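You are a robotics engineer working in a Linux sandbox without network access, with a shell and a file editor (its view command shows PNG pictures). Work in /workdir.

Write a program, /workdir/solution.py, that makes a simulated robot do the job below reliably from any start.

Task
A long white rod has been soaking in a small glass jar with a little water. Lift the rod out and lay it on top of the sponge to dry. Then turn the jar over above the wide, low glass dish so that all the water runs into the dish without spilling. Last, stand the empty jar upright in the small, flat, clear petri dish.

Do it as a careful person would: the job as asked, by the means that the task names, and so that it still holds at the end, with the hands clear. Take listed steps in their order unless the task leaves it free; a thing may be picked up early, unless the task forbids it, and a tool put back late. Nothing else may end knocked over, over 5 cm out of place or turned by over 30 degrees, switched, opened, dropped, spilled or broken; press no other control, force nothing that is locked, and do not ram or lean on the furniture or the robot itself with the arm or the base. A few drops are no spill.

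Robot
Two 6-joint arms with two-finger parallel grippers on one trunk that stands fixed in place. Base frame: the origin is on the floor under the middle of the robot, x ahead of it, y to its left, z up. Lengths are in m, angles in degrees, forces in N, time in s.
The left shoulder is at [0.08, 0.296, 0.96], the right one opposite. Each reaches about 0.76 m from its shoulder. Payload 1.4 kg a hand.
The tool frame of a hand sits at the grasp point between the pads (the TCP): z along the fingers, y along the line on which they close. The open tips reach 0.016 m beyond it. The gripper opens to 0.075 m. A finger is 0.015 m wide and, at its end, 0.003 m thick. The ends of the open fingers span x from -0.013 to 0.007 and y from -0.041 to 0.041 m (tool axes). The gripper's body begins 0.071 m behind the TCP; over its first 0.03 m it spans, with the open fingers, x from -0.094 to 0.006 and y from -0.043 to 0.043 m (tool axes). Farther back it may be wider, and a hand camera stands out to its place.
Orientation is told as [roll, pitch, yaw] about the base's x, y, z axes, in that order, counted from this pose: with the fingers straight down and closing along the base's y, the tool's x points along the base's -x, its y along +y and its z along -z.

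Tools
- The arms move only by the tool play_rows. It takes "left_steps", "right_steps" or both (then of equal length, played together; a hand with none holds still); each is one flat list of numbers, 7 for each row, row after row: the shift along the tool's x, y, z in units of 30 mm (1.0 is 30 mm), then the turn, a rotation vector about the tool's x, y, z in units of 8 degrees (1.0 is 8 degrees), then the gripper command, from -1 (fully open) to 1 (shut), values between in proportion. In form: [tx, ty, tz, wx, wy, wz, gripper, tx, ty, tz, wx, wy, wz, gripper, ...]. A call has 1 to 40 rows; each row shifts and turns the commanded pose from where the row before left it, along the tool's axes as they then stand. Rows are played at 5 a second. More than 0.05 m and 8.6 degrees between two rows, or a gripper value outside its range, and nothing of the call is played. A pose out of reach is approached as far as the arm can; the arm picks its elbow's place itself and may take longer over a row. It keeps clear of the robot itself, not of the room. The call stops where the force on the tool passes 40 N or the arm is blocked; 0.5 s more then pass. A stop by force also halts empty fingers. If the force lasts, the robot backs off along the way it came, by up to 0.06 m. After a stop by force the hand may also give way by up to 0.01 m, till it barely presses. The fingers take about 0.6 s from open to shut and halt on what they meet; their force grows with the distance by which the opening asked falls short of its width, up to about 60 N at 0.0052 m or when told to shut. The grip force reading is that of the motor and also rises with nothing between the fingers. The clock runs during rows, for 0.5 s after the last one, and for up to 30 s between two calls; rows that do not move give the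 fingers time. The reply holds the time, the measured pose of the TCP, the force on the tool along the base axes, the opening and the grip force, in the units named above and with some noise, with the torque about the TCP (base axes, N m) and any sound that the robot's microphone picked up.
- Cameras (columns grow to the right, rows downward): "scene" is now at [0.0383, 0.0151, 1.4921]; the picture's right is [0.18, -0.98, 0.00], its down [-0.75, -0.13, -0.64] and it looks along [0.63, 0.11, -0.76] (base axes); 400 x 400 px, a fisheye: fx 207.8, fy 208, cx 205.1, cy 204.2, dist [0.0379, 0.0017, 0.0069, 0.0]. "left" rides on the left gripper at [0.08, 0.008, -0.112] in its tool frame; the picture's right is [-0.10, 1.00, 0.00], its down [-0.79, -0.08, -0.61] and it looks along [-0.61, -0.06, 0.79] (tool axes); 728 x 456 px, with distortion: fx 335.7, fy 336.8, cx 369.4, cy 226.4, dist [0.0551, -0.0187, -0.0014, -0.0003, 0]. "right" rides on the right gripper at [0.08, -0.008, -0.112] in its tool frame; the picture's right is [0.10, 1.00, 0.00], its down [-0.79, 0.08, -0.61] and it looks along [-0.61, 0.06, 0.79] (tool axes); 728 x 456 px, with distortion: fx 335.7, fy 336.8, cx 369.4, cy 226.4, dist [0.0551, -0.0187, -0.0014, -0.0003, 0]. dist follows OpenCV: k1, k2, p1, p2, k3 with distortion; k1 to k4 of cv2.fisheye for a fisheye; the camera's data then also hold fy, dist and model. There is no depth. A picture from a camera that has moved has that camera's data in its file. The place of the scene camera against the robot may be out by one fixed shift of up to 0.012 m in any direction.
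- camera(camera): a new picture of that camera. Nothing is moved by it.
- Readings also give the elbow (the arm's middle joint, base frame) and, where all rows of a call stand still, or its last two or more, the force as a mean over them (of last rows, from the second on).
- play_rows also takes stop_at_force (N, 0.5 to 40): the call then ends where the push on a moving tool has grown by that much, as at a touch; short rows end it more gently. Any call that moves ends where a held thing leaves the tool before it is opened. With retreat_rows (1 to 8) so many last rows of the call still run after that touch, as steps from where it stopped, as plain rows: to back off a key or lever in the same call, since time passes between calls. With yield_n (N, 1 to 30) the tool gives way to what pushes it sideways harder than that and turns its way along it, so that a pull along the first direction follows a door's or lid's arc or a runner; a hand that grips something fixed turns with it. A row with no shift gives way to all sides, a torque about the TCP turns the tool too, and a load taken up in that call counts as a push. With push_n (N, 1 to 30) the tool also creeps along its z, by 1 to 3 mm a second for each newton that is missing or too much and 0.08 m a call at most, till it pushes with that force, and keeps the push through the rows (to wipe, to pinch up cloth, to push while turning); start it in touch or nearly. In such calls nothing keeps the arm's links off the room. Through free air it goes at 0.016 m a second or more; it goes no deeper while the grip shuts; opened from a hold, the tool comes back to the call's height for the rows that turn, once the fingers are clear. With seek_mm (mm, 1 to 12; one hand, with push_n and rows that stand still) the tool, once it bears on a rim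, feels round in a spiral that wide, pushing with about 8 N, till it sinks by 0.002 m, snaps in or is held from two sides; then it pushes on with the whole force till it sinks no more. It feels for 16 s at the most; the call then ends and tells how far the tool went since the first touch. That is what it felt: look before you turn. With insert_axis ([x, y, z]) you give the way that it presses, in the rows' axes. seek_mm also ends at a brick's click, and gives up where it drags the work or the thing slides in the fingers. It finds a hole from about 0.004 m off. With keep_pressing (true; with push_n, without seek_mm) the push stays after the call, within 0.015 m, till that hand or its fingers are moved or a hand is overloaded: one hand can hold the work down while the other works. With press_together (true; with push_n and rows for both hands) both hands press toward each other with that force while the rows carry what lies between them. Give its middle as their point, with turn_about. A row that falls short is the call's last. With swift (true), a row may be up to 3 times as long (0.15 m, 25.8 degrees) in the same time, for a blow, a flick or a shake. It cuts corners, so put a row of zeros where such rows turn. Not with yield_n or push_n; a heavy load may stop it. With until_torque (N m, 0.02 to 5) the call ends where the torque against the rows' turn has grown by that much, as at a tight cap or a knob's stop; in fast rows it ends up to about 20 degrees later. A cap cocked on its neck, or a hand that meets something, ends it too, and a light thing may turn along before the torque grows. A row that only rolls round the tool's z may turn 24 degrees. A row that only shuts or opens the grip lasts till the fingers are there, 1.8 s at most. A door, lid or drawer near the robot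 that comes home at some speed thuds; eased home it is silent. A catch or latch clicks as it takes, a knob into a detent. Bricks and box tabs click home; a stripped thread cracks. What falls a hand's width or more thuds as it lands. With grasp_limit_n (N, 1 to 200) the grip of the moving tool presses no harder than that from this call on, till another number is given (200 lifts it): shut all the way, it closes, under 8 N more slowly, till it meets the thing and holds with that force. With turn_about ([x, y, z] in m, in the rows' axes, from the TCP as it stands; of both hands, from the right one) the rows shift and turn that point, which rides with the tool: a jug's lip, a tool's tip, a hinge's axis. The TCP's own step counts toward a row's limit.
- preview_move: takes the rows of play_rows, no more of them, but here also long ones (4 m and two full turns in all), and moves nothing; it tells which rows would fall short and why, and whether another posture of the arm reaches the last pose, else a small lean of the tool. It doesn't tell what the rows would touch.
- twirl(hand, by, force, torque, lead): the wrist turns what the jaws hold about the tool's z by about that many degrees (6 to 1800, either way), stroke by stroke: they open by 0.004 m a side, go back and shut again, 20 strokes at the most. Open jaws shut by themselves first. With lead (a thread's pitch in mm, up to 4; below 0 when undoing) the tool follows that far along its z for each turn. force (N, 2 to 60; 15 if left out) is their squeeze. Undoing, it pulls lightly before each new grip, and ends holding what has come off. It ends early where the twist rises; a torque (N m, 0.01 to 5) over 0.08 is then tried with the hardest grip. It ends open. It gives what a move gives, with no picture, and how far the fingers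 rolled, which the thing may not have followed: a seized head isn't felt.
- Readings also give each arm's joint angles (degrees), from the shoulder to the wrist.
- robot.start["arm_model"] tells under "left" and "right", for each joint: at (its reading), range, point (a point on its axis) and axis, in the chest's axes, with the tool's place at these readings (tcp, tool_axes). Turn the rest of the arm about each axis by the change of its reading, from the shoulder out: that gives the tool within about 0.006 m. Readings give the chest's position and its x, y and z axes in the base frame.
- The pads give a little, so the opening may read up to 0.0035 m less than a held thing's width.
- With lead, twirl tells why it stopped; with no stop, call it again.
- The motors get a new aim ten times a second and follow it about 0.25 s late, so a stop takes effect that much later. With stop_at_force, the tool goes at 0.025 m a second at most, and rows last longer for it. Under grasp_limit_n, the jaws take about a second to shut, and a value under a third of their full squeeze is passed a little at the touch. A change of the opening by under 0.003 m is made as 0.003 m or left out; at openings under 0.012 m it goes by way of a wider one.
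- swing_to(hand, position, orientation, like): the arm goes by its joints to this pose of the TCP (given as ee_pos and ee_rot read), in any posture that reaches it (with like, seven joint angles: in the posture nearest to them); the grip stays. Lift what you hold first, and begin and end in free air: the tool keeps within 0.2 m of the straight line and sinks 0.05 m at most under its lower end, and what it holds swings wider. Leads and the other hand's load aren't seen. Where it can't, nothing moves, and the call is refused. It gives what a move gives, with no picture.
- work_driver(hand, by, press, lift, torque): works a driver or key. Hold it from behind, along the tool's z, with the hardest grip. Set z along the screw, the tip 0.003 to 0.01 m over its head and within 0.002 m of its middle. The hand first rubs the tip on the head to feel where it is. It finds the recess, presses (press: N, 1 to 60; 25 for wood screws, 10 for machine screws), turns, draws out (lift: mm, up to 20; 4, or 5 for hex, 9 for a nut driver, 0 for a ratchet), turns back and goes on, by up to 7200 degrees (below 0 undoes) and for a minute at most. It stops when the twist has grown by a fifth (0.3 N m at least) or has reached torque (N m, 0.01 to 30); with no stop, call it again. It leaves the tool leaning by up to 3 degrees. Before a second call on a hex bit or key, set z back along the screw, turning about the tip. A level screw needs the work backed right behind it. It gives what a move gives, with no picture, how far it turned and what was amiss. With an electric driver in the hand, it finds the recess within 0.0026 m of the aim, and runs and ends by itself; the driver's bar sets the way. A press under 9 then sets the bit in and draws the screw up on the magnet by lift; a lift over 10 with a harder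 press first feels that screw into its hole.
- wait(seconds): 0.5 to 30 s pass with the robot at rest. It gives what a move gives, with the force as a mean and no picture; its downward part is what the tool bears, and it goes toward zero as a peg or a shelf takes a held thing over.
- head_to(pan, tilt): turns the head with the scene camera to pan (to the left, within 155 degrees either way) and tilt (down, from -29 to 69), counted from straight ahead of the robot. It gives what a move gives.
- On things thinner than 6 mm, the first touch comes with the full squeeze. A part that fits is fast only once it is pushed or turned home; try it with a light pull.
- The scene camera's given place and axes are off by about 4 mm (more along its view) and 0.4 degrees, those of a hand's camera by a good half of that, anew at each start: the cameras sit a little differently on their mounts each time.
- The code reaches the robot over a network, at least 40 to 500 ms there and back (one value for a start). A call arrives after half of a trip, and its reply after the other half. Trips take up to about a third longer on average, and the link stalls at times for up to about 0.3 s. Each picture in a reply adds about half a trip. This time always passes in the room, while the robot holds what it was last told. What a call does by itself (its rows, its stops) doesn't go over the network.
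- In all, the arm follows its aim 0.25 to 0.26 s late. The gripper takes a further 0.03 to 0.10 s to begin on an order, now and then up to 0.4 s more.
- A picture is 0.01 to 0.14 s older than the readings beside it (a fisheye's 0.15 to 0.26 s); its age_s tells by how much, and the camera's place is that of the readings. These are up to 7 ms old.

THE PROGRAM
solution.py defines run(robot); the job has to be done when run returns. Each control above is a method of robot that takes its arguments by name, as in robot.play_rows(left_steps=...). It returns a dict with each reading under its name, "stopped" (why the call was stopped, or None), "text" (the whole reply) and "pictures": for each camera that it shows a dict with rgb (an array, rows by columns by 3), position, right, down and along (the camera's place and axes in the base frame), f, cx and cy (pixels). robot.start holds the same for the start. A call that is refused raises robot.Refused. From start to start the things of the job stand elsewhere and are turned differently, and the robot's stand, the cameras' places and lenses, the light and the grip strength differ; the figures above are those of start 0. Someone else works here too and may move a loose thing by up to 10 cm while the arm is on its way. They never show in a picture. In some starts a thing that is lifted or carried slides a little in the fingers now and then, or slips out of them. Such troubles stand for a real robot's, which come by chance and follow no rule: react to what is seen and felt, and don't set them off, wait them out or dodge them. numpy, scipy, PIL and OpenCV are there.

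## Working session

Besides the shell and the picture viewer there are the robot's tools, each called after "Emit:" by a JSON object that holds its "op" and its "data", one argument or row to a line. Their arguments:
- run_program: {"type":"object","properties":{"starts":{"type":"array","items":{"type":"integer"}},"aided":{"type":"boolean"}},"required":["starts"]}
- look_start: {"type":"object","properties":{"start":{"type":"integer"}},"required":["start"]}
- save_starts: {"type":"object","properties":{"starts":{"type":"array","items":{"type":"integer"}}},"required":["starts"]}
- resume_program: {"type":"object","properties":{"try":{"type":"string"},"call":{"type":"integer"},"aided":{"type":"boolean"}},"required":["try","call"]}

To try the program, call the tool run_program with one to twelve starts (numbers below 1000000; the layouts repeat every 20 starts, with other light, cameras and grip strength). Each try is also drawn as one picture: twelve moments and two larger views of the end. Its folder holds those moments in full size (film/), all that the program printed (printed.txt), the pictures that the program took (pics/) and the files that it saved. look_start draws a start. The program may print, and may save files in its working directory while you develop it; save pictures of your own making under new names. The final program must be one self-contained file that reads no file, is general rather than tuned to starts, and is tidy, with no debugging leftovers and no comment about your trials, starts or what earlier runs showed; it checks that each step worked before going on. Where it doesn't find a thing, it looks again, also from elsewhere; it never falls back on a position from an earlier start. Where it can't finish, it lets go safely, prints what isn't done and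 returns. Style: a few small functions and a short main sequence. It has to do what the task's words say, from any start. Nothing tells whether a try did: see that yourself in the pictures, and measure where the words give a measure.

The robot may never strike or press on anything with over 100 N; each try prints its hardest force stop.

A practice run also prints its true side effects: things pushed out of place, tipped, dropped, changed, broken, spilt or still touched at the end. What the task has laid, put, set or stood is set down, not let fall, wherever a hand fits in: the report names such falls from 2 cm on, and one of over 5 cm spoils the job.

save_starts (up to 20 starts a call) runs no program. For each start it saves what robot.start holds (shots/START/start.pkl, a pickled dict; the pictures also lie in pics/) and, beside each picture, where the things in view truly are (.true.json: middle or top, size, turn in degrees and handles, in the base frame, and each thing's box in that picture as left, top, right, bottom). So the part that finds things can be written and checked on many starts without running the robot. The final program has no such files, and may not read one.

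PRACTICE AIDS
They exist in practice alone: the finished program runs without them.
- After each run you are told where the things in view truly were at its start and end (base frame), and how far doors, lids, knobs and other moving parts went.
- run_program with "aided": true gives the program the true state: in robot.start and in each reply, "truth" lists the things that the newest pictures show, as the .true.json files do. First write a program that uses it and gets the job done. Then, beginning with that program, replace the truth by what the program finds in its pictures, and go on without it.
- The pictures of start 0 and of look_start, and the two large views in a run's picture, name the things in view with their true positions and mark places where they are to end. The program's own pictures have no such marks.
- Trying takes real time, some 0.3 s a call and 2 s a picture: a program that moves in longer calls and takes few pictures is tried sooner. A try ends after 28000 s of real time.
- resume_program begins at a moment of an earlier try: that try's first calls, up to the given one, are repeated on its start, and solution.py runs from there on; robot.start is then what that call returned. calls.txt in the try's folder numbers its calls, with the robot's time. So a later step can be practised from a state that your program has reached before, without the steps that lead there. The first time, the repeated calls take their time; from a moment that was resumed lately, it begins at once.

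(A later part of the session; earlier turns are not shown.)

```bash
    poses = [(at(xy, height) - (back + more) * level(azimuth), facing(azimuth, (54 - 90 * more) * DEG))
             for more in sorted(np.arange(-0.1, 0.3, 0.02), key=abs)]
    return next((pose for pose in poses if arm.reaches(pose)), None)


def spot(arm, name, viewpoints=VIEWPOINTS):
    """Look for a thing, from one viewpoint after another, until two pictures agree on its place."""
    world = arm.world
    if not arm.holding:
        arm.open()
    for count, viewpoint in enumerate(viewpoints):
        if count == len(viewpoints) // 2 and len(viewpoints) > 4:
            world.known.discard(name)
        placed_by_host = THINGS[name][2][0] == 0
        pose = lookout(arm, world[name][:2] if name in world.known or placed_by_host else WORKPLACE, *viewpoint)
        if pose:
            arm.travel(pose)
            scan(arm)
            if look(arm, name, roam=True):
                return True
    world.known.discard(name)
    return False


def find(arm, *names):
    for name in names:
        need(spot(arm, name), "the %s wasn't found" % name)


def find_rod(arm):
    """Which of its three places the rod is in; where it was last known to be is tried first."""
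    for name in sorted(ROD_PLACES, key=lambda name: name not in arm.world.known):
        if spot(arm, name, VIEWPOINTS if name == "rod on table" else VIEWPOINTS[:4]):
            return name
    raise Trouble("the rod wasn't found")


def gauge_jar(arm):
    """See how the jar now sits in the fingers, with the jar's own frame standing in for the room."""
    view, (pos, axes) = arm.view(), tool_pose(arm.side, arm.q)
    view.pivot, twist = at(np.zeros(2)) + arm.hold[0], arm.hold[1] @ axes.T
    view.eye, view.axes, view.q = view.pivot + twist @ (view.eye - pos), twist @ view.axes, None
    mean, cov = np.zeros(8), np.diag([0.003, 0.002, 0.005, 0.7 * DEG, 4 * DEG, 0.1 * DEG, 1e-5, 1e-5]) ** 2
    guess, score = search(view, held_jar_outline, mean, cov, shown=0.6)
    if score > 0.5:
        guess = refine(view, held_jar_outline, guess, mean, cov)[0]
        arm.hold = arm.hold[0] + guess[:3], turn(guess[3:6]) @ arm.hold[1]


# ---------------------------------------------------------------- the rod

def best(options):
    """Of tuples that begin with a merit, the one with the highest, or None."""
    return max(options, key=lambda option: option[0], default=None)


def rod_frame(along, spin):
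    """Axes with x along the rod and, if there is no spin about it, z on its upper side."""
    return Rotation.from_euler("ZYX", [bearing(along), -np.arcsin(along[2]), spin]).as_matrix()


def rod_grasps(arm, name):
    """Merit, pose and hold of the ways to pinch the rod near one end."""
    middle, along = rod_axis(name, arm.world[name])
    ends, slants, depth = ([-1], [0], 0.0) if name == "rod in jar" else ([-1, 1], range(-45, 46, 15), 0.011)
    for end, slant, spin in itertools.product(ends, slants, range(-180, 180, 6)):
        axes = turn([0, slant * DEG, 0]) @ np.diag([1.0, -1.0, -1.0])
        hold = np.array([0.028 - ROD_HALF, 0, 0]) - depth * axes[:, 2], axes
        pose = placed(middle, rod_frame(end * along, spin * DEG), hold)
        if arm.reaches(pose, backed(pose, 0.06)):
            room = arm.room([pose, backed(pose, 0.03)], arm.world.posts(name), 0.026)
            if room > -0.006:
                yield 100 * min(room, 0.01) - abs(arm.readings([pose])[0, 4]) - abs(slant) * DEG, pose, hold


def take_rod(arm):
    name = next(name for name in ROD_PLACES if name in arm.world.known)
    for approach in (arm.travel, arm.reach):
        plan = best(rod_grasps(arm, name))
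        need(plan, "the rod can't be reached", OutOfReach)
        approach(backed(plan[1], 0.06))
        arm.settle(0.003)
        need(look(arm, name), "the rod has moved")
    _, pose, hold = best(rod_grasps(arm, name)) or plan
    arm.open(0.026)
    arm.reach(pose)
    arm.grasp("rod", hold, 2 * ROD_R)
    if name == "rod in jar":
        draw_out(arm, ROD_HALF - hold[0][0])
    else:
        arm.move(raised(pose, 0.05), speed=0.06)


def draw_out(arm, length):
    """Lead the rod's lower end straight to the middle of the jar's mouth and above it."""
    (pos, axes), tip = arm.pose(), at(arm.world["jar"], JAR_H + 0.03)
    ends = [facing(bearing(axes[:, 2]), pitch * DEG) for pitch in range(0, -31, -5)]
    end = next((end for end in ends if arm.reaches((tip - length * end[:, 0], end))), ends[-1])
    arm.move(*[(p - length * a[:, 0], a) for p, a in line((pos + length * axes[:, 0], axes), (tip, end))], speed=0.08)


def over(pose, point):
    """The pose turned alike whose fingers point at a point from above the jar's height."""
    return point + 0.01 * pose[1][:, 0] + 0.11 * pose[1][:, 2] / pose[1][2, 2], pose[1]


def rod_layings(arm, point):
    """Merit and axes of the ways to lay the rod there; it should leave the hand room at the jar later."""
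    world = arm.world
    later = [placed(at(world[name]), turn(arm.toward(world[name]) * UP), jar_hold(32 * DEG, 0.065))
             for name in ("jar", "petri dish")]
    later += [backed(pose, 0.04) for pose in later]
    posts = world.posts("sponge") + [(*world["petri dish"], PETRI_R, JAR_H)]
    for azimuth in np.arange(0, 360, 10) * DEG:
        merit = 60 * min(arm.room(later, rod_posts(point, level(azimuth)), OPEN), 0.025)
        merit += 0.3 * abs(np.cos(azimuth - world["sponge"][2]))
        for spin in np.arange(-45, 46, 5) * DEG:
            frame = rod_frame(level(azimuth), spin)
            pose = placed(point, frame, arm.hold)
            if pose[1][2, 2] < -0.55 and arm.reaches(pose, over(pose, point)):
                room = min(arm.room([pose], posts[1:], 0.03, arm.cargo()), arm.room([pose], posts, 0.03) + 0.02)
                if room > 0.005:
                    yield merit + 100 * min(room, 0.025) - abs(spin) - 0.5 * abs(arm.readings([pose])[0, 4]), frame


def lay_rod(arm):
    world = arm.world
    scan(arm)

    def top():
        return at(world["sponge"], SPONGE_H + ROD_R)
    plan = best(rod_layings(arm, top()))
    need(plan, "the sponge can't be reached", OutOfReach)
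    frame = plan[1]
    arm.travel(over(placed(top(), frame, arm.hold), top()))
    need(look(arm, "sponge", roam=True), "the sponge has moved")
    arm.move(raised(placed(top(), frame, arm.hold), 0.1), speed=0.08)
    arm.reach(raised(placed(top(), frame, arm.hold), 0.025), speed=0.08)
    need(world.locate(arm.view(), "sponge", shown=0.35) or "sponge" in scan(arm)[1], "the sponge has moved")
    release_rod(arm, raised(placed(top(), frame, arm.hold), 0.005))
    world.put("rod on sponge", [0, 0, 0, 0, bearing(frame[:, 0])], doubt=0.6)


def release_rod(arm, pose):
    """Let go just above the rod's bed: a rod that is pressed down shoves the sponge aside."""
    arm.reach(pose, speed=0.03)
    arm.open(0.014)
    arm.open(0.03)
    arm.move(backed(pose, 0.04), raised(backed(pose, 0.04), 0.05), speed=0.08)


# ---------------------------------------------------------------- the jar

# the hand's roll, pitch and swing in degrees, and its room over the dish in mm
POUR = np.array([(0, 30, 0, 40), (25, 25, 0, 40), (50, 20, 0, 45), (72, 15, 0, 30), (87, 15, 0, 30), (101, 15, 0, 33),
                 (111, 13, 0, 45), (111, -2, 0, 45), (118, -15, 20, 40), (129, -27, 32, 40)]) * [DEG, DEG, DEG, 0.001]


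def jar_hold(pitch, height):
    axes = facing(0, pitch)
    return height * UP + 0.004 * axes[:, 2], axes


def jar_stance(arm, point, hold, *but):
    """Merit (nearly the room) and axes of the best way in and out for a hand on a jar that stands there."""
    options = [(-1.0, None)]
    for swing in np.arange(-30, 31, 5) * DEG:
        frame = turn((arm.toward(point) + swing) * UP)
        way = [backed(placed(point, frame, hold), back) for back in (0, 0.03, 0.06)]
        if arm.reaches(*way):
            options.append((min(arm.room(way, arm.world.posts("jar", *but), OPEN), 0.016) - 0.008 * abs(swing), frame))
    return best(options)


def petri_floor(world):
    return at(world["petri dish"], PETRI_FLOOR)


def jar_grasps(arm):
    """Merit, hold and axes of the ways to take the jar. A full one is held low, to keep the fingers dry."""
    world = arm.world
    heights = (0.065, 0.07, 0.075) if world.jar_is_full else (0.065, 0.075, 0.085, 0.095)
    for pitch, height in itertools.product(np.arange(22, 41, 3) * DEG, heights):
        hold = jar_hold(pitch, height)
        here, frame = jar_stance(arm, at(world["jar"]), hold)
        there = jar_stance(arm, petri_floor(world), hold)[0]
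        if here > 0.002 and (pour_path(arm, hold) if world.jar_is_full else there > 0.005):
            yield here + 0.6 * max(there, 0) - 0.3 * height - 0.01 * abs(pitch - 34 * DEG), hold, frame


def take_jar(arm):
    world = arm.world
    find(arm, "jar")
    plan = best(jar_grasps(arm))
    need(plan, "the jar can't be taken to its next place", OutOfReach)
    _, hold, frame = plan
    for approach, back in ((arm.travel, 0.09), (arm.reach, 0.05)):
        approach(backed(placed(at(world["jar"]), frame, hold), back))
        arm.settle(0.003)
        need(world.locate(arm.view(), "jar"), "the jar has moved")
    pose = placed(at(world["jar"]), frame, hold)
    arm.reach(backed(pose, 0.045))
    arm.reach(pose, speed=0.04)
    arm.grasp("jar", hold, 2 * JAR_R)
    gauge_jar(arm)
    arm.bear(FULL_JAR if world.jar_is_full else EMPTY_JAR)
    arm.move(raised(pose, 0.025), speed=0.06)


def pour_pose(arm, hold, roll, pitch, swing, room, short):
    """The pose for a stage of the pour with the jar's lip that far short of the dish's middle."""
    azimuth = arm.toward(arm.world["dish"])
    lip = at(arm.world["dish"], 0.2) - short * level(azimuth) - 0.015 * level(azimuth + np.pi / 2)
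    axes = facing(azimuth + swing, pitch, -roll)
    frame = axes @ hold[1].T
    downhill = unit(frame[:, 2] * frame[2, 2] - UP)
    pose = placed(lip - JAR_H * frame[:, 2] - JAR_R * np.sin(roll) * downhill, frame, hold)
    for _ in range(4):
        pose = raised(pose, room - arm.room([pose], arm.world.posts("jar"), 2 * JAR_R, cargo_balls("jar", hold)))
    return pose


def pour_path(arm, hold):
    """The poses of the pour, as near the dish's middle as the arm gets; none if that isn't near enough."""
    def nearest(stage, least, most):
        poses = (pour_pose(arm, hold, *stage, short) for short in np.arange(least, most + 0.001, 0.01))
        return next((pose for pose in poses if arm.reaches(pose, margin=DEG)), None)
    for short in np.arange(0, 0.061, 0.01):
        path = [nearest(stage, short, short) for stage in POUR[3:8]]
        if all(path):
            path = [nearest(stage, short, 0.2) for stage in POUR[:3]] + path
            return all(path) and path + [pose for pose in (nearest(stage, short, 0.06) for stage in POUR[8:]) if pose]
    return None


def pour(arm):
    for _ in range(2):
        path = pour_path(arm, arm.hold)
        need(path, "the dish can't be reached", OutOfReach)
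        arm.travel(path[0], speed=0.1)
        seen = "dish" in scan(arm)[1] or arm.world.locate(arm.view(), "dish", shown=0.35)
        if seen:
            break
    need(seen, "the dish isn't seen under the jar")
    gauge_jar(arm)
    path = pour_path(arm, arm.hold) or path
    try:
        arm.move(*path[:3], spin=20 * DEG)
        arm.settle(0.006)
        arm.move(*path[3:7], spin=10.5 * DEG, load=EMPTY_JAR)
        arm.move(*path[7:], spin=20 * DEG)
        arm.robot.wait(seconds=2)
        arm.world.jar_is_full = (arm.pose()[1] @ arm.hold[1].T)[2, 2] > np.cos(100 * DEG)
    finally:
        stage = np.argmin([np.linalg.norm(q - arm.goal) for q in arm.readings(path)])
        arm.move(*path[stage::-1])


def set_down(arm, point, frame):
    """Lower the jar till it nearly stands, then give off its weight, so that the soft arm lets it down."""
    arm.reach(raised(placed(point, frame, arm.hold), 0.002), speed=0.02, within=0.002)
    arm.bear(0.0)
    pos, axes = arm.pose()
    arm.open()
    arm.world.put("jar", (pos - axes @ arm.hold[1].T @ arm.hold[0])[:2], doubt=0.3)
    arm.move(*line((pos, axes), backed((pos, axes), 0.08)), speed=0.06)


def stand_jar(arm):
    world = arm.world
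    need(jar_stance(arm, petri_floor(world), arm.hold)[0] > -0.01, "the petri dish can't be reached", OutOfReach)
    find(arm, "petri dish")
    gauge_jar(arm)
    room, frame = jar_stance(arm, petri_floor(world), arm.hold)
    need(room > 0.002, "the petri dish can't be reached", OutOfReach)
    arm.travel(backed(raised(placed(petri_floor(world), frame, arm.hold), 0.055), 0.02), speed=0.12)
    arm.settle(0.004)
    for height in (0.024, 0.02):
        arm.reach(raised(placed(petri_floor(world), frame, arm.hold), height))
        gauge_jar(arm)
        need(world.locate(arm.view(), "petri dish", shown=0.4), "the petri dish has moved")
    arm.reach(raised(placed(petri_floor(world), frame, arm.hold), 0.017))
    set_down(arm, petri_floor(world), frame)


# ---------------------------------------------------------------- the job

def let_go(arm):
    """Put whatever is held on a free spot of the table, near the jar's last place."""
    world = arm.world
    others = [world[name][:2] for name in ("sponge", "dish", "petri dish") if name in world.known]
    spots = [world["jar"] + share * (other - world["jar"]) for share in (0, 0.25, 0.5, 0.75) for other in others]
    if arm.holding == "rod":
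        points = [at(xy, 0.02) for xy in spots]
        plan = best((merit, frame, point) for point in points for merit, frame in rod_layings(arm, point))
        need(plan, "no free spot for the rod")
        arm.travel(raised(placed(plan[2], plan[1], arm.hold), 0.1))
        release_rod(arm, placed(plan[2], plan[1], arm.hold))
        world.put("rod on table", [*plan[2][:2], bearing(plan[1][:, 0]), np.pi / 2])
    elif arm.holding == "jar":
        points = [at(xy) for xy in spots if clearance(at(xy, 0.005)[None], JAR_R, world.posts()[1:]) > 0.01]
        plan = best((*jar_stance(arm, point, arm.hold), point) for point in points[:3] or [at(world["jar"])])
        need(plan[1] is not None, "no free spot for the jar")
        arm.travel(backed(raised(placed(plan[2], plan[1], arm.hold), 0.055), 0.02), speed=0.1)
        arm.reach(raised(placed(plan[2], plan[1], arm.hold), 0.02), within=0.003)
        set_down(arm, plan[2], plan[1])


def park(arm):
    arm.open()
    arm.travel((ARM_BASE[arm.side] + [0.22, 0, 0.14], facing(0, 55 * DEG)))


def rod_is_drying(arm):
    return not arm.holding and find_rod(arm) == "rod on sponge"


def dry_rod(arm):
    if not arm.holding:
        take_rod(arm)
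    lay_rod(arm)


def jar_is_empty(arm):
    return not arm.world.jar_is_full


def empty_jar(arm):
    if not arm.holding:
        take_jar(arm)
    pour(arm)


def jar_is_in_petri_dish(arm):
    if arm.holding:
        return False
    find(arm, "jar", "petri dish")
    return np.linalg.norm(arm.world["jar"] - arm.world["petri dish"]) < PETRI_R - JAR_R + 0.003


def put_jar_in_petri_dish(arm):
    if not arm.holding:
        take_jar(arm)
    stand_jar(arm)


def achieve(arms, is_done, act):
    """Act until the check passes. What is out of reach calls for a new hold, or for the other arm."""
    complaint = "it didn't hold"
    for attempt in range(8, -1, -1):
        try:
            if is_done(arms[0]):
                return
            if attempt:
                act(arms[0])
        except OutOfReach as trouble:
            complaint = trouble
            if arms[0].holding:
                let_go(arms[0])
            else:
                park(arms[0])
                arms.reverse()
        except Trouble as trouble:
            complaint = trouble
    raise Trouble(complaint)


STEPS = [("lay the rod on the sponge", rod_is_drying, dry_rod),
         ("empty the jar into the wide dish", jar_is_empty, empty_jar),
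         ("stand the jar in the petri dish", jar_is_in_petri_dish, put_jar_in_petri_dish),
         ("see that the rod still lies on the sponge", rod_is_drying, dry_rod)]


def run(robot):
    world = World()
    arms = [Arm(robot, world, side) for side in ("right", "left")]
    left_to_do = list(STEPS)
    try:
        robot.head_to(pan=0, tilt=45)
        scan(arms[0])
        find(arms[0], "sponge", "petri dish", "dish", "jar")
        while left_to_do:
            achieve(arms, *left_to_do[0][1:])
            left_to_do.pop(0)
    except (Trouble, robot.Refused) as trouble:
        print("Not done: %s (%s)." % ("; ".join(step[0] for step in left_to_do), trouble))
    try:
        let_go(arms[0])
        park(arms[0])
    except (Trouble, robot.Refused) as trouble:
        print("The hand isn't clear: %s." % trouble)
E
cat > dbg.py <<'E'


# ======================= practice logging (not part of the final program)
import pickle as _pickle, traceback as _tb, sys as _sys
_run = run
_OUT = open('dbg.txt', 'w')
def _p(*a): print(*a, file=_OUT, flush=True)
_LOG = []
np.set_printoptions(precision=3, suppress=True, linewidth=170)
_NM = {'sponge': 'sponge', 'jar': 'rod jar', 'dish': 'crystallising dish', 'petri dish': 'petri dish', 'rod on table': 'white stirring rod'}
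_W = []; _S = []; _A = []; _SC = []
def _stack():
    f = _sys._getframe(2); st = []
    while f and f.f_code.co_name != 'run': st.append(f.f_code.co_name); f = f.f_back
    return st
class _Spy:
    def __init__(s, robot):
        s.r = robot; s.start = robot.start; s.Refused = robot.Refused; s.T = {}; s.n = 0; s.clock = 0; s.note(robot.start); s.last = None
    def note(s, r):
        s.clock = r.get('clock', s.clock)
        for t in r.get('truth', []):
            old = s.T.get(t['name'])
            if old and (np.abs(np.subtract(old['centre'], t['centre'])).max() > 0.0015 or abs((old.get('tilt') or 0) - (t.get('tilt') or 0)) > 1):
                _p('    ~', s.n, t['name'][-8:], t['centre'], 'tilt', t.get('tilt'))
            elif old: continue
            s.T[t['name']] = t
        for l in r['text'].split('\n'):
            if not l.startswith(('clock', 'left_', 'right_', 'chest', 'head pan', 'right joints allow', 'left joints allow', 'taken', 'stops so far')): _p('    !', s.n, l[:200])
    def __getattr__(s, name):
        def call(**k):
            st = _stack()
            top = [f for f in st[::-1] if f not in ('achieve', 'play', 'move', 'call', 'mind', '_s', 'view', '<listcomp>', 'settle', 'reach', 'open', 'travel', 'scan', 'look', 'gauge_jar', '_g', 'bear', 'grasp', 'renew_aim')]
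            if top != s.last: _p('==', s.n + 1, s.clock, '>'.join(top)); s.last = top
            if _FAULT: k = _FAULT(s, name, k, st) or k
            r = getattr(s.r, name)(**k); s.n += 1; s.note(r)
            _LOG.append(dict(n=s.n, name=name, args=k, reply=r, stack=st, mean=_W[0].mean.copy(), cov=_W[0].cov.copy(), known=set(_W[0].known), holds={a.side: (a.holding, a.hold) for a in _A}))
            return r
        return call
_init = World.__init__
def _i(self): _init(self); _W[:] = [self]
World.__init__ = _i
_ainit = Arm.__init__
def _ai(self, *a): _ainit(self, *a); _A.append(self)
Arm.__init__ = _ai
_search = search
def search(*a, **k):
    r = _search(*a, **k); _SC.append(round(float(r[1]), 2)); return r
_locate = World.locate
def _l(self, view, name, *a, **k):
    _SC.clear(); before = self[name].copy()
    ok = _locate(self, view, name, *a, **k)
    t = _S[0].T.get(_NM.get(name))
    _p('  loc', _S[0].n, view.name, name, 'OK' if ok else '--' if (before == self[name]).all() else 'JUMP', _SC, self[name], ((self[name][:2] - t['centre'][:2]) * 1000).round() if t else '')
    return ok
World.locate = _l
_gauge = gauge_jar
def gauge_jar(arm, *a):
    _SC.clear(); r = _gauge(arm, *a); pos, axes = arm.pose(); fr = axes @ arm.hold[1].T; c = pos - fr @ arm.hold[0] + .055 * fr[:, 2]
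    _p('  gauge', _S[0].n, _SC, r, 'hold', (arm.hold[0] * 1000).round(1), 'pitch %.1f roll %.1f' % (np.degrees(-np.arcsin(arm.hold[1][2, 2])), np.degrees(np.arcsin(arm.hold[1][2, 1]))), 'jar at', c, 'tilt %.1f' % np.degrees(np.arccos(fr[2, 2])))
    return r
_settle = Arm.settle
def _s(self, within=0.0015):
    n = _S[0].n; _settle(self, within)
    pos = tool_pose(self.side, np.array([self.goal, self.q]))[0]
    _p('  settle', n, _S[0].n - n, 'left', ((pos[1] - pos[0]) * 1000).round(1), 'q', np.degrees(self.q).round())
Arm.settle = _s
_tinit = Trouble.__init__
def _t(self, *a): Exception.__init__(self, *a); _p('TROUBLE', _S[0].n, *a); print('trouble at', _S[0].n, *a)
Trouble.__init__ = _t
_FAULT = None
def run(robot):
    spy = _Spy(robot); _S[:] = [spy]
    try: _run(spy)
    except Exception: _tb.print_exc(file=_OUT); print(_tb.format_exc()[-300:])
    _pickle.dump((robot.start, _LOG), open('log.pkl', 'wb'))
    _OUT.flush()
E
sh build.sh; cat > tp.py <<'E'
import time,sys
from sol import *
from lay import layout
np.set_printoptions(precision=3,suppress=True,linewidth=170)
class R: start={s+k:v for s,y in (('right',-.3),('left',.3)) for k,v in (('_ee_rot',[0,0,0]),('_ee_pos',[.3,y,.9]),('_finger_gap',.07))}
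def setup(s):
    T=layout(s);w=World()
    for k,n in {'jar':'rod jar','dish':'crystallising dish','petri dish':'petri dish'}.items(): w.put(k,T[n]['centre'][:2])
    w.put('sponge',[*T['sponge']['centre'][:2],np.radians(T['sponge'].get('yaw') or 0)]);w.put('rod in jar',[0,0,-45*DEG,ROD_LEAN])
    return w,Arm(R,w,'right'),Arm(R,w,'left')
def desc(a,point,hold,frame):
    pose=placed(point,frame,hold);return 'p%.0f h%.3f sw%.0f'%(-np.degrees(np.arcsin(hold[1][2,2])),hold[0][2]-.004*hold[1][2,2],np.degrees(bearing(frame[:,0])-a.toward(point)))
if __name__=='__main__':
  for s in map(int,sys.argv[1:]) if sys.argv[1:] else range(20):
    t=time.time();w,a,l=setup(s)
    g=best(rod_grasps(a,'rod in jar'));row='%d rod %s'%(s,np.degrees(a.readings([g[1]])[0]).round().astype(int))
    a.holding,a.hold='rod',g[2];w.known.discard('rod in jar');top=at(w['sponge'],.036)
    m,fr=best(rod_layings(a,top));row+=' lay m%.1f az%.0f %s'%(m,np.degrees(bearing(fr[:,0])),np.degrees(a.readings([placed(top,fr,a.hold)])[0]).round().astype(int))
    a.holding=None;w.put('rod on sponge',[0,0,0,0,bearing(fr[:,0])])
    for arm,full in ((a,True),(l,True),(a,False)):
        w.jar_is_full=full;p=best(jar_grasps(arm))
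        if not p: row+=' | %s none'%arm.side;continue
        here=jar_stance(arm,at(w['jar']),p[1]);there=jar_stance(arm,petri_floor(w),p[1])
        row+=' | %s %s here %.0f there %.0f'%(arm.side,desc(arm,at(w['jar']),p[1],p[2]),here[0]*1e3,there[0]*1e3)
        if full: path=pour_path(arm,p[1]);row+=' n%d'%len(path)
        if there[0]>.005:break
    print(row,'%.0fs'%(time.time()-t))
E
python tp.py
```

```text
0 rod [ 19  27  89 -15  -2  23] lay m2.4 az100 [ 9 28 86 50  0 89] | right p40 h0.065 sw0 here 16 there 16 n10 1s
1 rod [ 20  38  75 -14   3  23] lay m3.8 az-50 [ 47  47  55  57  -2 -83] | right p34 h0.065 sw-0 here 16 there 16 n10 2s
2 rod [ 20  38  75 -14   3  23] lay m1.8 az-50 [  27   36   74   49    4 -102] | right p40 h0.065 sw-0 here 16 there -1000 n10 | left p37 h0.075 sw5 here 8 there -1000 n9 | right p28 h0.085 sw-15 here 14 there 6 2s
3 rod [22 51 52 -4  1 24] lay m2.4 az-40 [  35   41   68   46    6 -104] | right none | left p34 h0.065 sw0 here 16 there -1000 n9 | right p28 h0.095 sw0 here 16 there 16 2s
4 rod [ 20  38  75 -14   3  23] lay m3.9 az-40 [ 46  37  73  49   1 -93] | right p34 h0.065 sw-0 here 16 there 16 n10 2s
5 rod [ 20  38  75 -14   3  23] lay m1.9 az100 [12 35 75 54 -1 92] | right p40 h0.070 sw-0 here 16 there 16 n10 1s
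6 rod [16 33 79 -8 -4 23] lay m3.9 az-40 [  39   30   83   51    3 -100] | right p37 h0.065 sw0 here 16 there 16 n10 1s
7 rod [ 20  38  75 -14   3  23] lay m2.0 az100 [ 7 37 71 56  1 87] | right p40 h0.065 sw-0 here 16 there 16 n10 1s
8 rod [17 44 62 -5  1 23] lay m2.9 az-50 [ 33  41  66  52   3 -97] | right p37 h0.070 sw0 here 16 there 16 n10 1s
9 rod [ 20  38  75 -14   3  23] lay m3.3 az-40 [ 45  33  80  47   2 -95] | right p40 h0.065 sw-0 here 16 there 16 n10 1s
10 rod [ 20  38  75 -14   3  23] lay m3.9 az-30 [ 50  36  75  49   3 -99] | right p34 h0.065 sw-0 here 16 there 16 n10 2s
11 rod [ 20  38  75 -14   3  23] lay m3.9 az-30 [  46   29   85   45    5 -103] | right p34 h0.065 sw-0 here 16 there 16 n10 2s
12 rod [ 20  38  75 -14   3  23] lay m2.0 az-40 [  38   28   87   44    4 -101] | right p40 h0.065 sw5 here 15 there 16 n10 1s
13 rod [ 19  27  89 -15  -2  23] lay m2.7 az-40 [ 41  24  92  48   2 -99] | right p40 h0.065 sw0 here 16 there 16 n10 1s
14 rod [ 20  38  75 -14   3  23] lay m3.9 az-40 [ 49  42  64  53   1 -91] | right p34 h0.065 sw-0 here 16 there 16 n10 2s
15 rod [ 25  33  82 -16  -2  24] lay m3.9 az-40 [ 57  45  59  55  -2 -84] | right p34 h0.065 sw0 here 16 there 16 n10 2s
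16 rod [16 33 79 -8 -4 23] lay m2.9 az-50 [ 35  32  80  52   1 -95] | right p40 h0.065 sw0 here 16 there 16 n10 1s
17 rod [ 25  45  65 -13   3  24] lay m2.6 az-50 [ 44  48  54  57  -1 -86] | right p34 h0.075 sw0 here 15 there 16 n10 1s
18 rod [ 20  38  75 -14   3  23] lay m3.8 az-50 [ 48  49  53  58  -3 -83] | right p34 h0.065 sw-0 here 16 there 16 n10 2s
19 rod [ 19  27  89 -15  -2  23] lay m3.6 az-40 [ 47  27  88  50   1 -93] | right p37 h0.065 sw0 here 16 there 16 n10 1s
```

```bash
cd /workdir/dev && ls && cat build.sh && wc -l p*.py dbg.py && cat p1_geo.py p2_vis.py
```

```text
base_exp.py
build.sh
d1.py
data.py
dbg.py
ds.py
e1.py
e2.py
e3.py
em.py
ev1.py
ev2.py
ex.py
g3.py
g4.py
gt.pkl
gt.py
k.py
kin.py
kin0.py
lay.py
lg.py
mont.py
old
p1_geo.py
p2_vis.py
p3_world.py
p4_arm.py
p5_job.py
pour0.py
prof.py
sl.py
sol.py
st.py
t1.py
t2.py
tp.py
vis.py
cd /workdir/dev; cat p1_geo.py p2_vis.py p3_world.py p4_arm.py p5_job.py > sol.py; cat sol.py dbg.py > ../solution.py; python3 -c "import sol"
  139 p1_geo.py
  210 p2_vis.py
   99 p3_world.py
  187 p4_arm.py
  420 p5_job.py
   17 pour0.py
   36 prof.py
   76 dbg.py
 1184 total
"""Lay the rod on the sponge, empty the jar into the wide dish, stand the jar in the petri dish.

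The arm's readings are some degrees off, so every picture is matched against the known
shapes of the things; a Kalman filter learns their places and the arm's error together.
Lengths are in m; angles are in radians unless a name or a docstring says degrees.
"""
import itertools
from functools import partial

import cv2
import numpy as np
from scipy.ndimage import map_coordinates
from scipy.optimize import least_squares
from scipy.spatial.transform import Rotation

DEG = np.pi / 180
UP = np.array([0.0, 0.0, 1.0])

TABLE = 0.88
JAR_R, JAR_H, JAR_FLOOR, WALL = 0.033, 0.110, 0.008, 0.003
DISH_R, DISH_H, DISH_FLOOR = 0.100, 0.085, 0.004
PETRI_R, PETRI_H, PETRI_FLOOR = 0.044, 0.014, 0.004
SPONGE_HALF, SPONGE_H, SCOURER = np.array([0.046, 0.031]), 0.032, 0.007
ROD_R, ROD_HALF, ROD_LEAN = 0.004, 0.100, 26 * DEG
FULL_JAR, EMPTY_JAR = 2.3, 1.9  # weights in N

ARM_BASE = {"left": np.array([0.06, 0.3, 0.96]), "right": np.array([0.06, -0.3, 0.96])}
SHOULDER, UPPER_ARM, FOREARM, FOREARM_BEND, WRIST = 0.02, 0.264, 0.2522, 13.76 * DEG, 0.074
WRIST_TO_TCP = np.array([0.044, 0.0, 0.1663])
JOINT_LOW = np.array([-140, -85, 24, -83, -83, -117]) * DEG
JOINT_HIGH = np.array([140, 115, 170, 83, 83, 117]) * DEG
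STIFFNESS = np.array([80.0, 75.0, 75.0, 9.5, 9.5, 9.5])
FRICTION = np.array([0.1, 0.7, 0.45, 0.55, 0.25, 0.2]) * DEG
OPEN = 0.075
FINGERS_DOWN = np.diag([-1.0, 1.0, -1.0])


class Trouble(Exception):
    """A step didn't work."""


class OutOfReach(Trouble):
    """A step can't be done by this arm or with this hold."""


def need(condition, complaint, kind=Trouble):
    if not condition:
        raise kind(complaint)


# ---------------------------------------------------------------- geometry
# A pose is the place and the axes of the TCP; a hold is such a pose in a held thing's own frame.

def vec(*parts):
    """Stack broadcastable components along a new last axis."""
    return np.stack(np.broadcast_arrays(*parts), -1)


def unit(v):
    return v / (np.linalg.norm(v, axis=-1, keepdims=True) + 1e-12)


def level(azimuth):
    return vec(np.cos(azimuth), np.sin(azimuth), 0.0)


def bearing(v):
    return np.arctan2(v[..., 1], v[..., 0])


def at(xy, height=0.0):
    """The point at that height above a place on the table."""
    return vec(xy[..., 0], xy[..., 1], TABLE + height)


def turn(rotvec):
    return Rotation.from_rotvec(rotvec).as_matrix()


def facing(azimuth, pitch, roll=0.0):
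    """Tool axes with the fingers toward azimuth, pitched down from level, then rolled."""
    return Rotation.from_euler("ZYZ", vec(azimuth, pitch + np.pi / 2, roll)).as_matrix()


def placed(point, frame, hold):
    """The pose for a hold on a thing that is at that point with those axes."""
    return point + frame @ hold[0], frame @ hold[1]


def raised(pose, height):
    return pose[0] + height * UP, pose[1]


def backed(pose, distance):
    return pose[0] - distance * pose[1][:, 2], pose[1]


def line(start, end, count=4):
    """Poses along the straight way from one pose to another."""
    twist = Rotation.from_matrix(end[1] @ start[1].T).as_rotvec()
    return [(start[0] + t * (end[0] - start[0]), turn(t * twist) @ start[1]) for t in np.linspace(0, 1, count + 1)[1:]]


def arm_points(side, q):
    """Shoulder, elbow, wrist hinge and wrist centre for joint angles q."""
    out = level(q[..., 0])
    fore = q[..., 1] + q[..., 2] - np.pi / 2
    points = [ARM_BASE[side] + SHOULDER * out]
    for length, pitch in ((UPPER_ARM, q[..., 1] - np.pi / 2), (FOREARM, fore - FOREARM_BEND),
                          (WRIST, fore + q[..., 3])):
        points.append(points[-1] + length * (np.cos(pitch)[..., None] * out - np.sin(pitch)[..., None] * UP))
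    return points


def tool_pose(side, q):
    """Place and axes of the TCP for joint angles q."""
    axes = facing(q[..., 0], q[..., 1:4].sum(-1) - np.pi / 2)
    axes = axes @ Rotation.from_euler("XZ", vec(-q[..., 4], q[..., 5])).as_matrix()
    return arm_points(side, q)[-1] + axes @ WRIST_TO_TCP, axes


def joints(side, pos, axes):
    """Joint angles for a pose of the TCP; the arm is stretched where the pose is too far."""
    wrist = pos - axes @ WRIST_TO_TCP - ARM_BASE[side]
    azimuth, fingers = bearing(wrist), axes[:, 2]
    out, across = level(azimuth), level(azimuth + np.pi / 2)
    pitch = np.arctan2(-fingers[2], fingers @ out)
    ahead, above = wrist @ out - SHOULDER - WRIST * np.cos(pitch), wrist[2] + WRIST * np.sin(pitch)
    span = np.hypot(ahead, above)
    inner = [np.arccos(np.clip((a * a + span * span - b * b) / (2 * a * span), -1, 1))
             for a, b in ((UPPER_ARM, FOREARM), (FOREARM, UPPER_ARM))]
    shoulder = np.pi / 2 - np.arctan2(above, ahead) - inner[0]
    elbow = inner[0] + inner[1] + FOREARM_BEND
    unrolled = facing(azimuth, pitch)[:, 0]
    roll = np.arctan2(axes[:, 0] @ np.cross(fingers, unrolled), axes[:, 0] @ unrolled)
    return np.array([azimuth, shoulder, elbow, pitch + np.pi / 2 - shoulder - elbow,
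                     np.arcsin(np.clip(fingers @ across, -1, 1)), roll])


# ---------------------------------------------------------------- outlines
# An outline function maps many guesses of a thing's place (one a row) and the eye to curves.
# Each curve runs so that the picture's darker side is on its left, and names its kind of edge.

SHADE, GREEN, TINT, LINE, FAT_LINE, EITHER = range(6)


def arc(centre, radius, start, end, count):
    angles = np.linspace(start, end, count, axis=-1)
    return centre[:, None] + radius * level(angles)


def stroke(start, end, count):
    return np.linspace(start, end, count, axis=1)


def glass_outline(place, eye, radius, height, floor, kind):
    """Both sides of an upright glass, the front of its floor and both halves of its rim."""
    foot, top = at(place), at(place, height)
    near = bearing(eye - foot)
    half = np.arccos(radius / np.maximum(np.linalg.norm((eye - foot)[:, :2], axis=1), 1.01 * radius))
    right, left = foot + radius * level(near + half), foot + radius * level(near - half)
    low, high = 0.012 * UP, 0.96 * height * UP
    return [(stroke(right + low, right + high, 15), SHADE), (stroke(left + high, left + low, 15), SHADE),
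            (arc(at(place, floor), radius - WALL, near - 1.1, near + 1.1, 13), kind),
            (arc(top, radius - 0.001, near + 2.0, near + 2 * np.pi - 2.0, 11), kind),
            (arc(top, radius - WALL, near + 1.0, near - 1.0, 13), kind)]


def jar_outline(place, eye):
    return glass_outline(place, eye, JAR_R, JAR_H, JAR_FLOOR, SHADE)


def held_jar_outline(place, eye):
    """The part of the jar that shows below the fingers."""
    return glass_outline(place, eye, JAR_R, JAR_H / 2, JAR_FLOOR, SHADE)[:3]


def dish_outline(place, eye):
    return glass_outline(place, eye, DISH_R, DISH_H, DISH_FLOOR, TINT)


def petri_outline(place, eye):
    start = np.zeros(len(place))
    return [(arc(at(place, PETRI_H), PETRI_R - 0.0008, start, start + 2 * np.pi, 49), LINE)]


def sponge_outline(place, eye):
    """The green layer: its upper edge on the far sides, its lower edge on the near ones."""
    curves = []
    for quarter in range(4):
        out, along = (level(place[:, 2] + k * np.pi / 2) for k in (quarter, quarter + 1))
        middle = at(place, SPONGE_H) + SPONGE_HALF[quarter % 2] * out
        middle[:, 2] -= SCOURER * (((eye - middle) * out).sum(-1) > 0)
        half = (SPONGE_HALF[1 - quarter % 2] - 0.008) * along
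        curves.append((stroke(middle - half, middle + half, 11), GREEN))
    return curves


def rod_axis(name, place):
    """The rod's middle and its direction (upward, if it leans) from its entry in the World."""
    if name == "rod on sponge":
        return at(place[..., :2] + place[..., 2:4], SPONGE_H + ROD_R), level(place[..., 4])
    out, lean = level(place[..., 2]), place[..., 3:]
    along = np.sin(lean) * out + np.cos(lean) * UP
    if name == "rod on table":
        return at(place, ROD_R + ROD_HALF * abs(along[..., 2])), along
    on_rim = at(place, JAR_H) + (JAR_R - WALL - ROD_R / np.cos(lean)) * out
    return on_rim + (ROD_HALF - (JAR_H - JAR_FLOOR - 0.002) / np.cos(lean)) * along, along


def rod_outline(name, place, eye):
    """The rod's flanks and free ends; in the jar, its end tells a lean toward the eye from one away."""
    middle, along = rod_axis(name, place)
    flank = ROD_R * unit(np.cross(along, eye - middle))
    start, end = (middle + t * ROD_HALF * along for t in (-0.5 if name == "rod in jar" else -0.96, 0.96))
    tips = [middle + t * ROD_HALF * along for t in ([1] if name == "rod in jar" else [1, -1])]
    return ([(stroke(start + side, end + side, 18), EITHER) for side in (flank, -flank)]
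            + [(stroke(tip + flank / 2, tip - flank / 2, 8 // len(tips)), EITHER) for tip in tips])


# ---------------------------------------------------------------- pictures

class View:
    """A picture, prepared for matching outlines against it."""

    def __init__(self, name, picture, q=None):
        self.name, self.lens, self.q = name, picture, q
        self.eye = self.pivot = np.array(picture["position"])
        self.axes = np.array([picture[k] for k in ("right", "down", "along")]).T
        rgb = cv2.GaussianBlur(picture["rgb"].astype(np.float32), (0, 0), 0.8) + 10
        rgb /= np.percentile(rgb, 90, axis=(0, 1)).astype(np.float32)
        shade, square = np.log(rgb.mean(2)), np.ones((3, 3), np.uint8)
        solid = cv2.dilate(np.uint8((shade < -1.0) | (rgb.min(2) < 0.75 * rgb.max(2))), square)
        clear = np.where(solid, np.nan, 1.0)
        fine, blue = (layer - cv2.GaussianBlur(layer, (0, 0), 6) for layer in (shade, np.log(rgb[..., 2])))
        self.layers = {SHADE: clear * fine / 0.016, TINT: clear * blue / 0.012, EITHER: shade / 0.07,
                       GREEN: -np.clip(np.log(rgb[..., 1] / rgb[..., 0]), -0.1, 0.25) / 0.1,
                       LINE: clear * shade / 0.015, FAT_LINE: clear * cv2.erode(shade, square, iterations=3) / 0.03}

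    def pose(self, errors):
        """The camera's true place and axes for each row of errors of its carrier."""
        if self.q is None:
            pivot, place, twist = self.pivot, self.pivot + errors[:, :3], turn(errors[:, 3:])
        else:
            (pivot, axes), (place, true_axes) = (tool_pose(self.name, q) for q in (self.q, self.q + errors))
            twist = true_axes @ axes.T
        return place + twist @ (self.eye - pivot), twist @ self.axes

    def pixels(self, points):
        """Pixels of points given in the camera's own axes."""
        x, y, z = np.moveaxis(points, -1, 0)
        k = self.lens["dist"]
        if self.lens["model"] == "fisheye":
            r = np.hypot(x, y) + 1e-9
            angle = np.arctan2(r, z)
            scale = angle * np.polyval([k[3], k[2], k[1], k[0], 1], angle ** 2) / r
            u, v = x * scale, y * scale
        else:
            x, y = x / np.maximum(z, 1e-3), y / np.maximum(z, 1e-3)
            r2 = np.minimum(x * x + y * y, 2.5)
            scale = np.polyval([k[4], k[1], k[0], 1], r2) + 2 * (k[2] * y + k[3] * x) * (r2 < 2.5)
            u, v = x * scale + k[3] * r2, y * scale + k[2] * r2
        return vec(self.lens["f"] * u + self.lens["cx"], self.lens["fy"] * v + self.lens["cy"])

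    def hide(self, centres, radii):
        """Leave out what lies behind these balls."""
        points = (centres - self.eye) @ self.axes
        for (u, v), radius in zip(self.pixels(points), self.lens["f"] * radii / np.linalg.norm(points, axis=1)):
            for layer in self.layers.values():
                cv2.circle(layer, (int(u), int(v)), int(radius), np.nan, -1)

    def trace(self, outline, guesses):
        """Pixels, normals toward the brighter side and kinds along an outline, for rows of
        guesses that hold the six errors of the camera's carrier and then the thing's place."""
        eye, axes = self.pose(guesses[:, :6])
        spots, normals, kinds = [], [], []
        for points, kind in outline(guesses[:, 6:], eye):
            uv = self.pixels((points - eye[:, None]) @ axes)
            step = np.gradient(uv, axis=1)
            spots.append(uv)
            normals.append(unit(vec(-step[..., 1], step[..., 0])))
            kinds += [kind] * uv.shape[1]
        return np.concatenate(spots, 1), np.concatenate(normals, 1), np.array(kinds)

    def contrast(self, spots, normals, kinds, reach):
        """How strongly the picture shows the expected edge at each spot; nan outside it."""
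        out = np.empty(spots.shape[:-1])
        for kind in set(kinds):
            layer, step = (FAT_LINE, 2.5 * reach) if kind == LINE and reach > 2 else (kind, reach)

            def sample(shift):
                uv = spots[:, kinds == kind] + shift * normals[:, kinds == kind]
                return map_coordinates(self.layers[layer], [uv[..., 1], uv[..., 0]], order=1, cval=np.nan)
            bright, dark = sample(step), sample(-step)
            if kind == LINE:
                bright, dark = np.minimum(bright, dark), sample(0)
            out[:, kinds == kind] = abs(bright - dark) if kind == EITHER else bright - dark
        return out

    def match(self, outline, guesses, reach, shown):
        """From -1 to 1: how well the picture bears out each guess, of which that share must be in view."""
        scores = []
        for part in np.array_split(guesses, len(guesses) // 2000 + 1):
            spots, normals, kinds = self.trace(outline, part)
            across = self.contrast(spots, normals, kinds, reach)
            along = np.nan_to_num(self.contrast(spots, normals[..., ::-1] * [-1, 1], kinds, reach))
            fit = across * abs(across) / (across ** 2 + np.where(kinds == LINE, 0, 4) * along ** 2 + 0.5)
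            scores.append(np.nansum(fit, 1) / np.maximum(np.isfinite(fit).sum(1), shown * len(kinds)))
        return np.concatenate(scores)


def search(view, outline, mean, cov, spread=0.0, count=2000, shown=0.85):
    """The best of many random guesses, bred over some rounds, and how well it matches."""
    random = np.random.default_rng(0)
    spread = np.r_[np.zeros(6), spread + 0 * mean[6:]]
    weight = np.linalg.inv(cov + np.diag(spread ** 2))
    guesses = random.multivariate_normal(mean, cov, count) + random.uniform(-1, 1, (count, len(mean))) * spread
    jitter = 0.3 * cov + np.diag(spread ** 2) * 8 / count ** (2 / max(np.count_nonzero(spread), 2))
    for keep, reach in ((60, 3.0), (20, 2.5), (8, 2.0), (4, 1.5), (1, 1.5)):
        surprise = np.einsum("ij,jk,ik->i", guesses - mean, weight, guesses - mean)
        scores = view.match(outline, guesses, reach, shown) - 0.003 * surprise
        best = guesses[np.argsort(-scores)[:keep]]
        offspring = np.repeat(best, 1500 // keep, 0)
        guesses = np.vstack([best, offspring + random.multivariate_normal(0 * mean, jitter, len(offspring))])
        jitter = jitter * 0.4
    return best[0], scores.max()


def refine(view, outline, guess, mean, cov):
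    """Fit an outline to the nearest edges, held by a prior; the fit and its covariance."""
    root = np.linalg.cholesky(cov)
    z = np.linalg.solve(root, guess - mean)
    for window in (4.0, 3.0, 2.0):
        spots, normals, kinds = view.trace(outline, (mean + root @ z)[None])
        shifts = np.arange(-window, window + 0.1, 0.25)
        line = spots + shifts[:, None, None] * normals
        contrast = np.nan_to_num(view.contrast(line, np.broadcast_to(normals, line.shape), kinds, 1.2))
        peak = (contrast * np.exp(-0.5 * (shifts[:, None] / window) ** 2)).argmax(0)
        edges = spots[0] + shifts[peak, None] * normals[0]
        trust = np.tanh(np.maximum(contrast.max(0), 0) / 2) * (abs(shifts[peak]) < window)

        def misfit(z):
            gaps = ((view.trace(outline, (mean + root @ z)[None])[0][0] - edges) * normals[0]).sum(-1)
            return np.r_[trust * gaps / (1 + (gaps / window * 3) ** 2) ** 0.35, z]
        fit = least_squares(misfit, z, diff_step=1e-4, max_nfev=8)
        z = fit.x
    return mean + root @ z, root @ np.linalg.inv(fit.jac.T @ fit.jac) @ root.T
```

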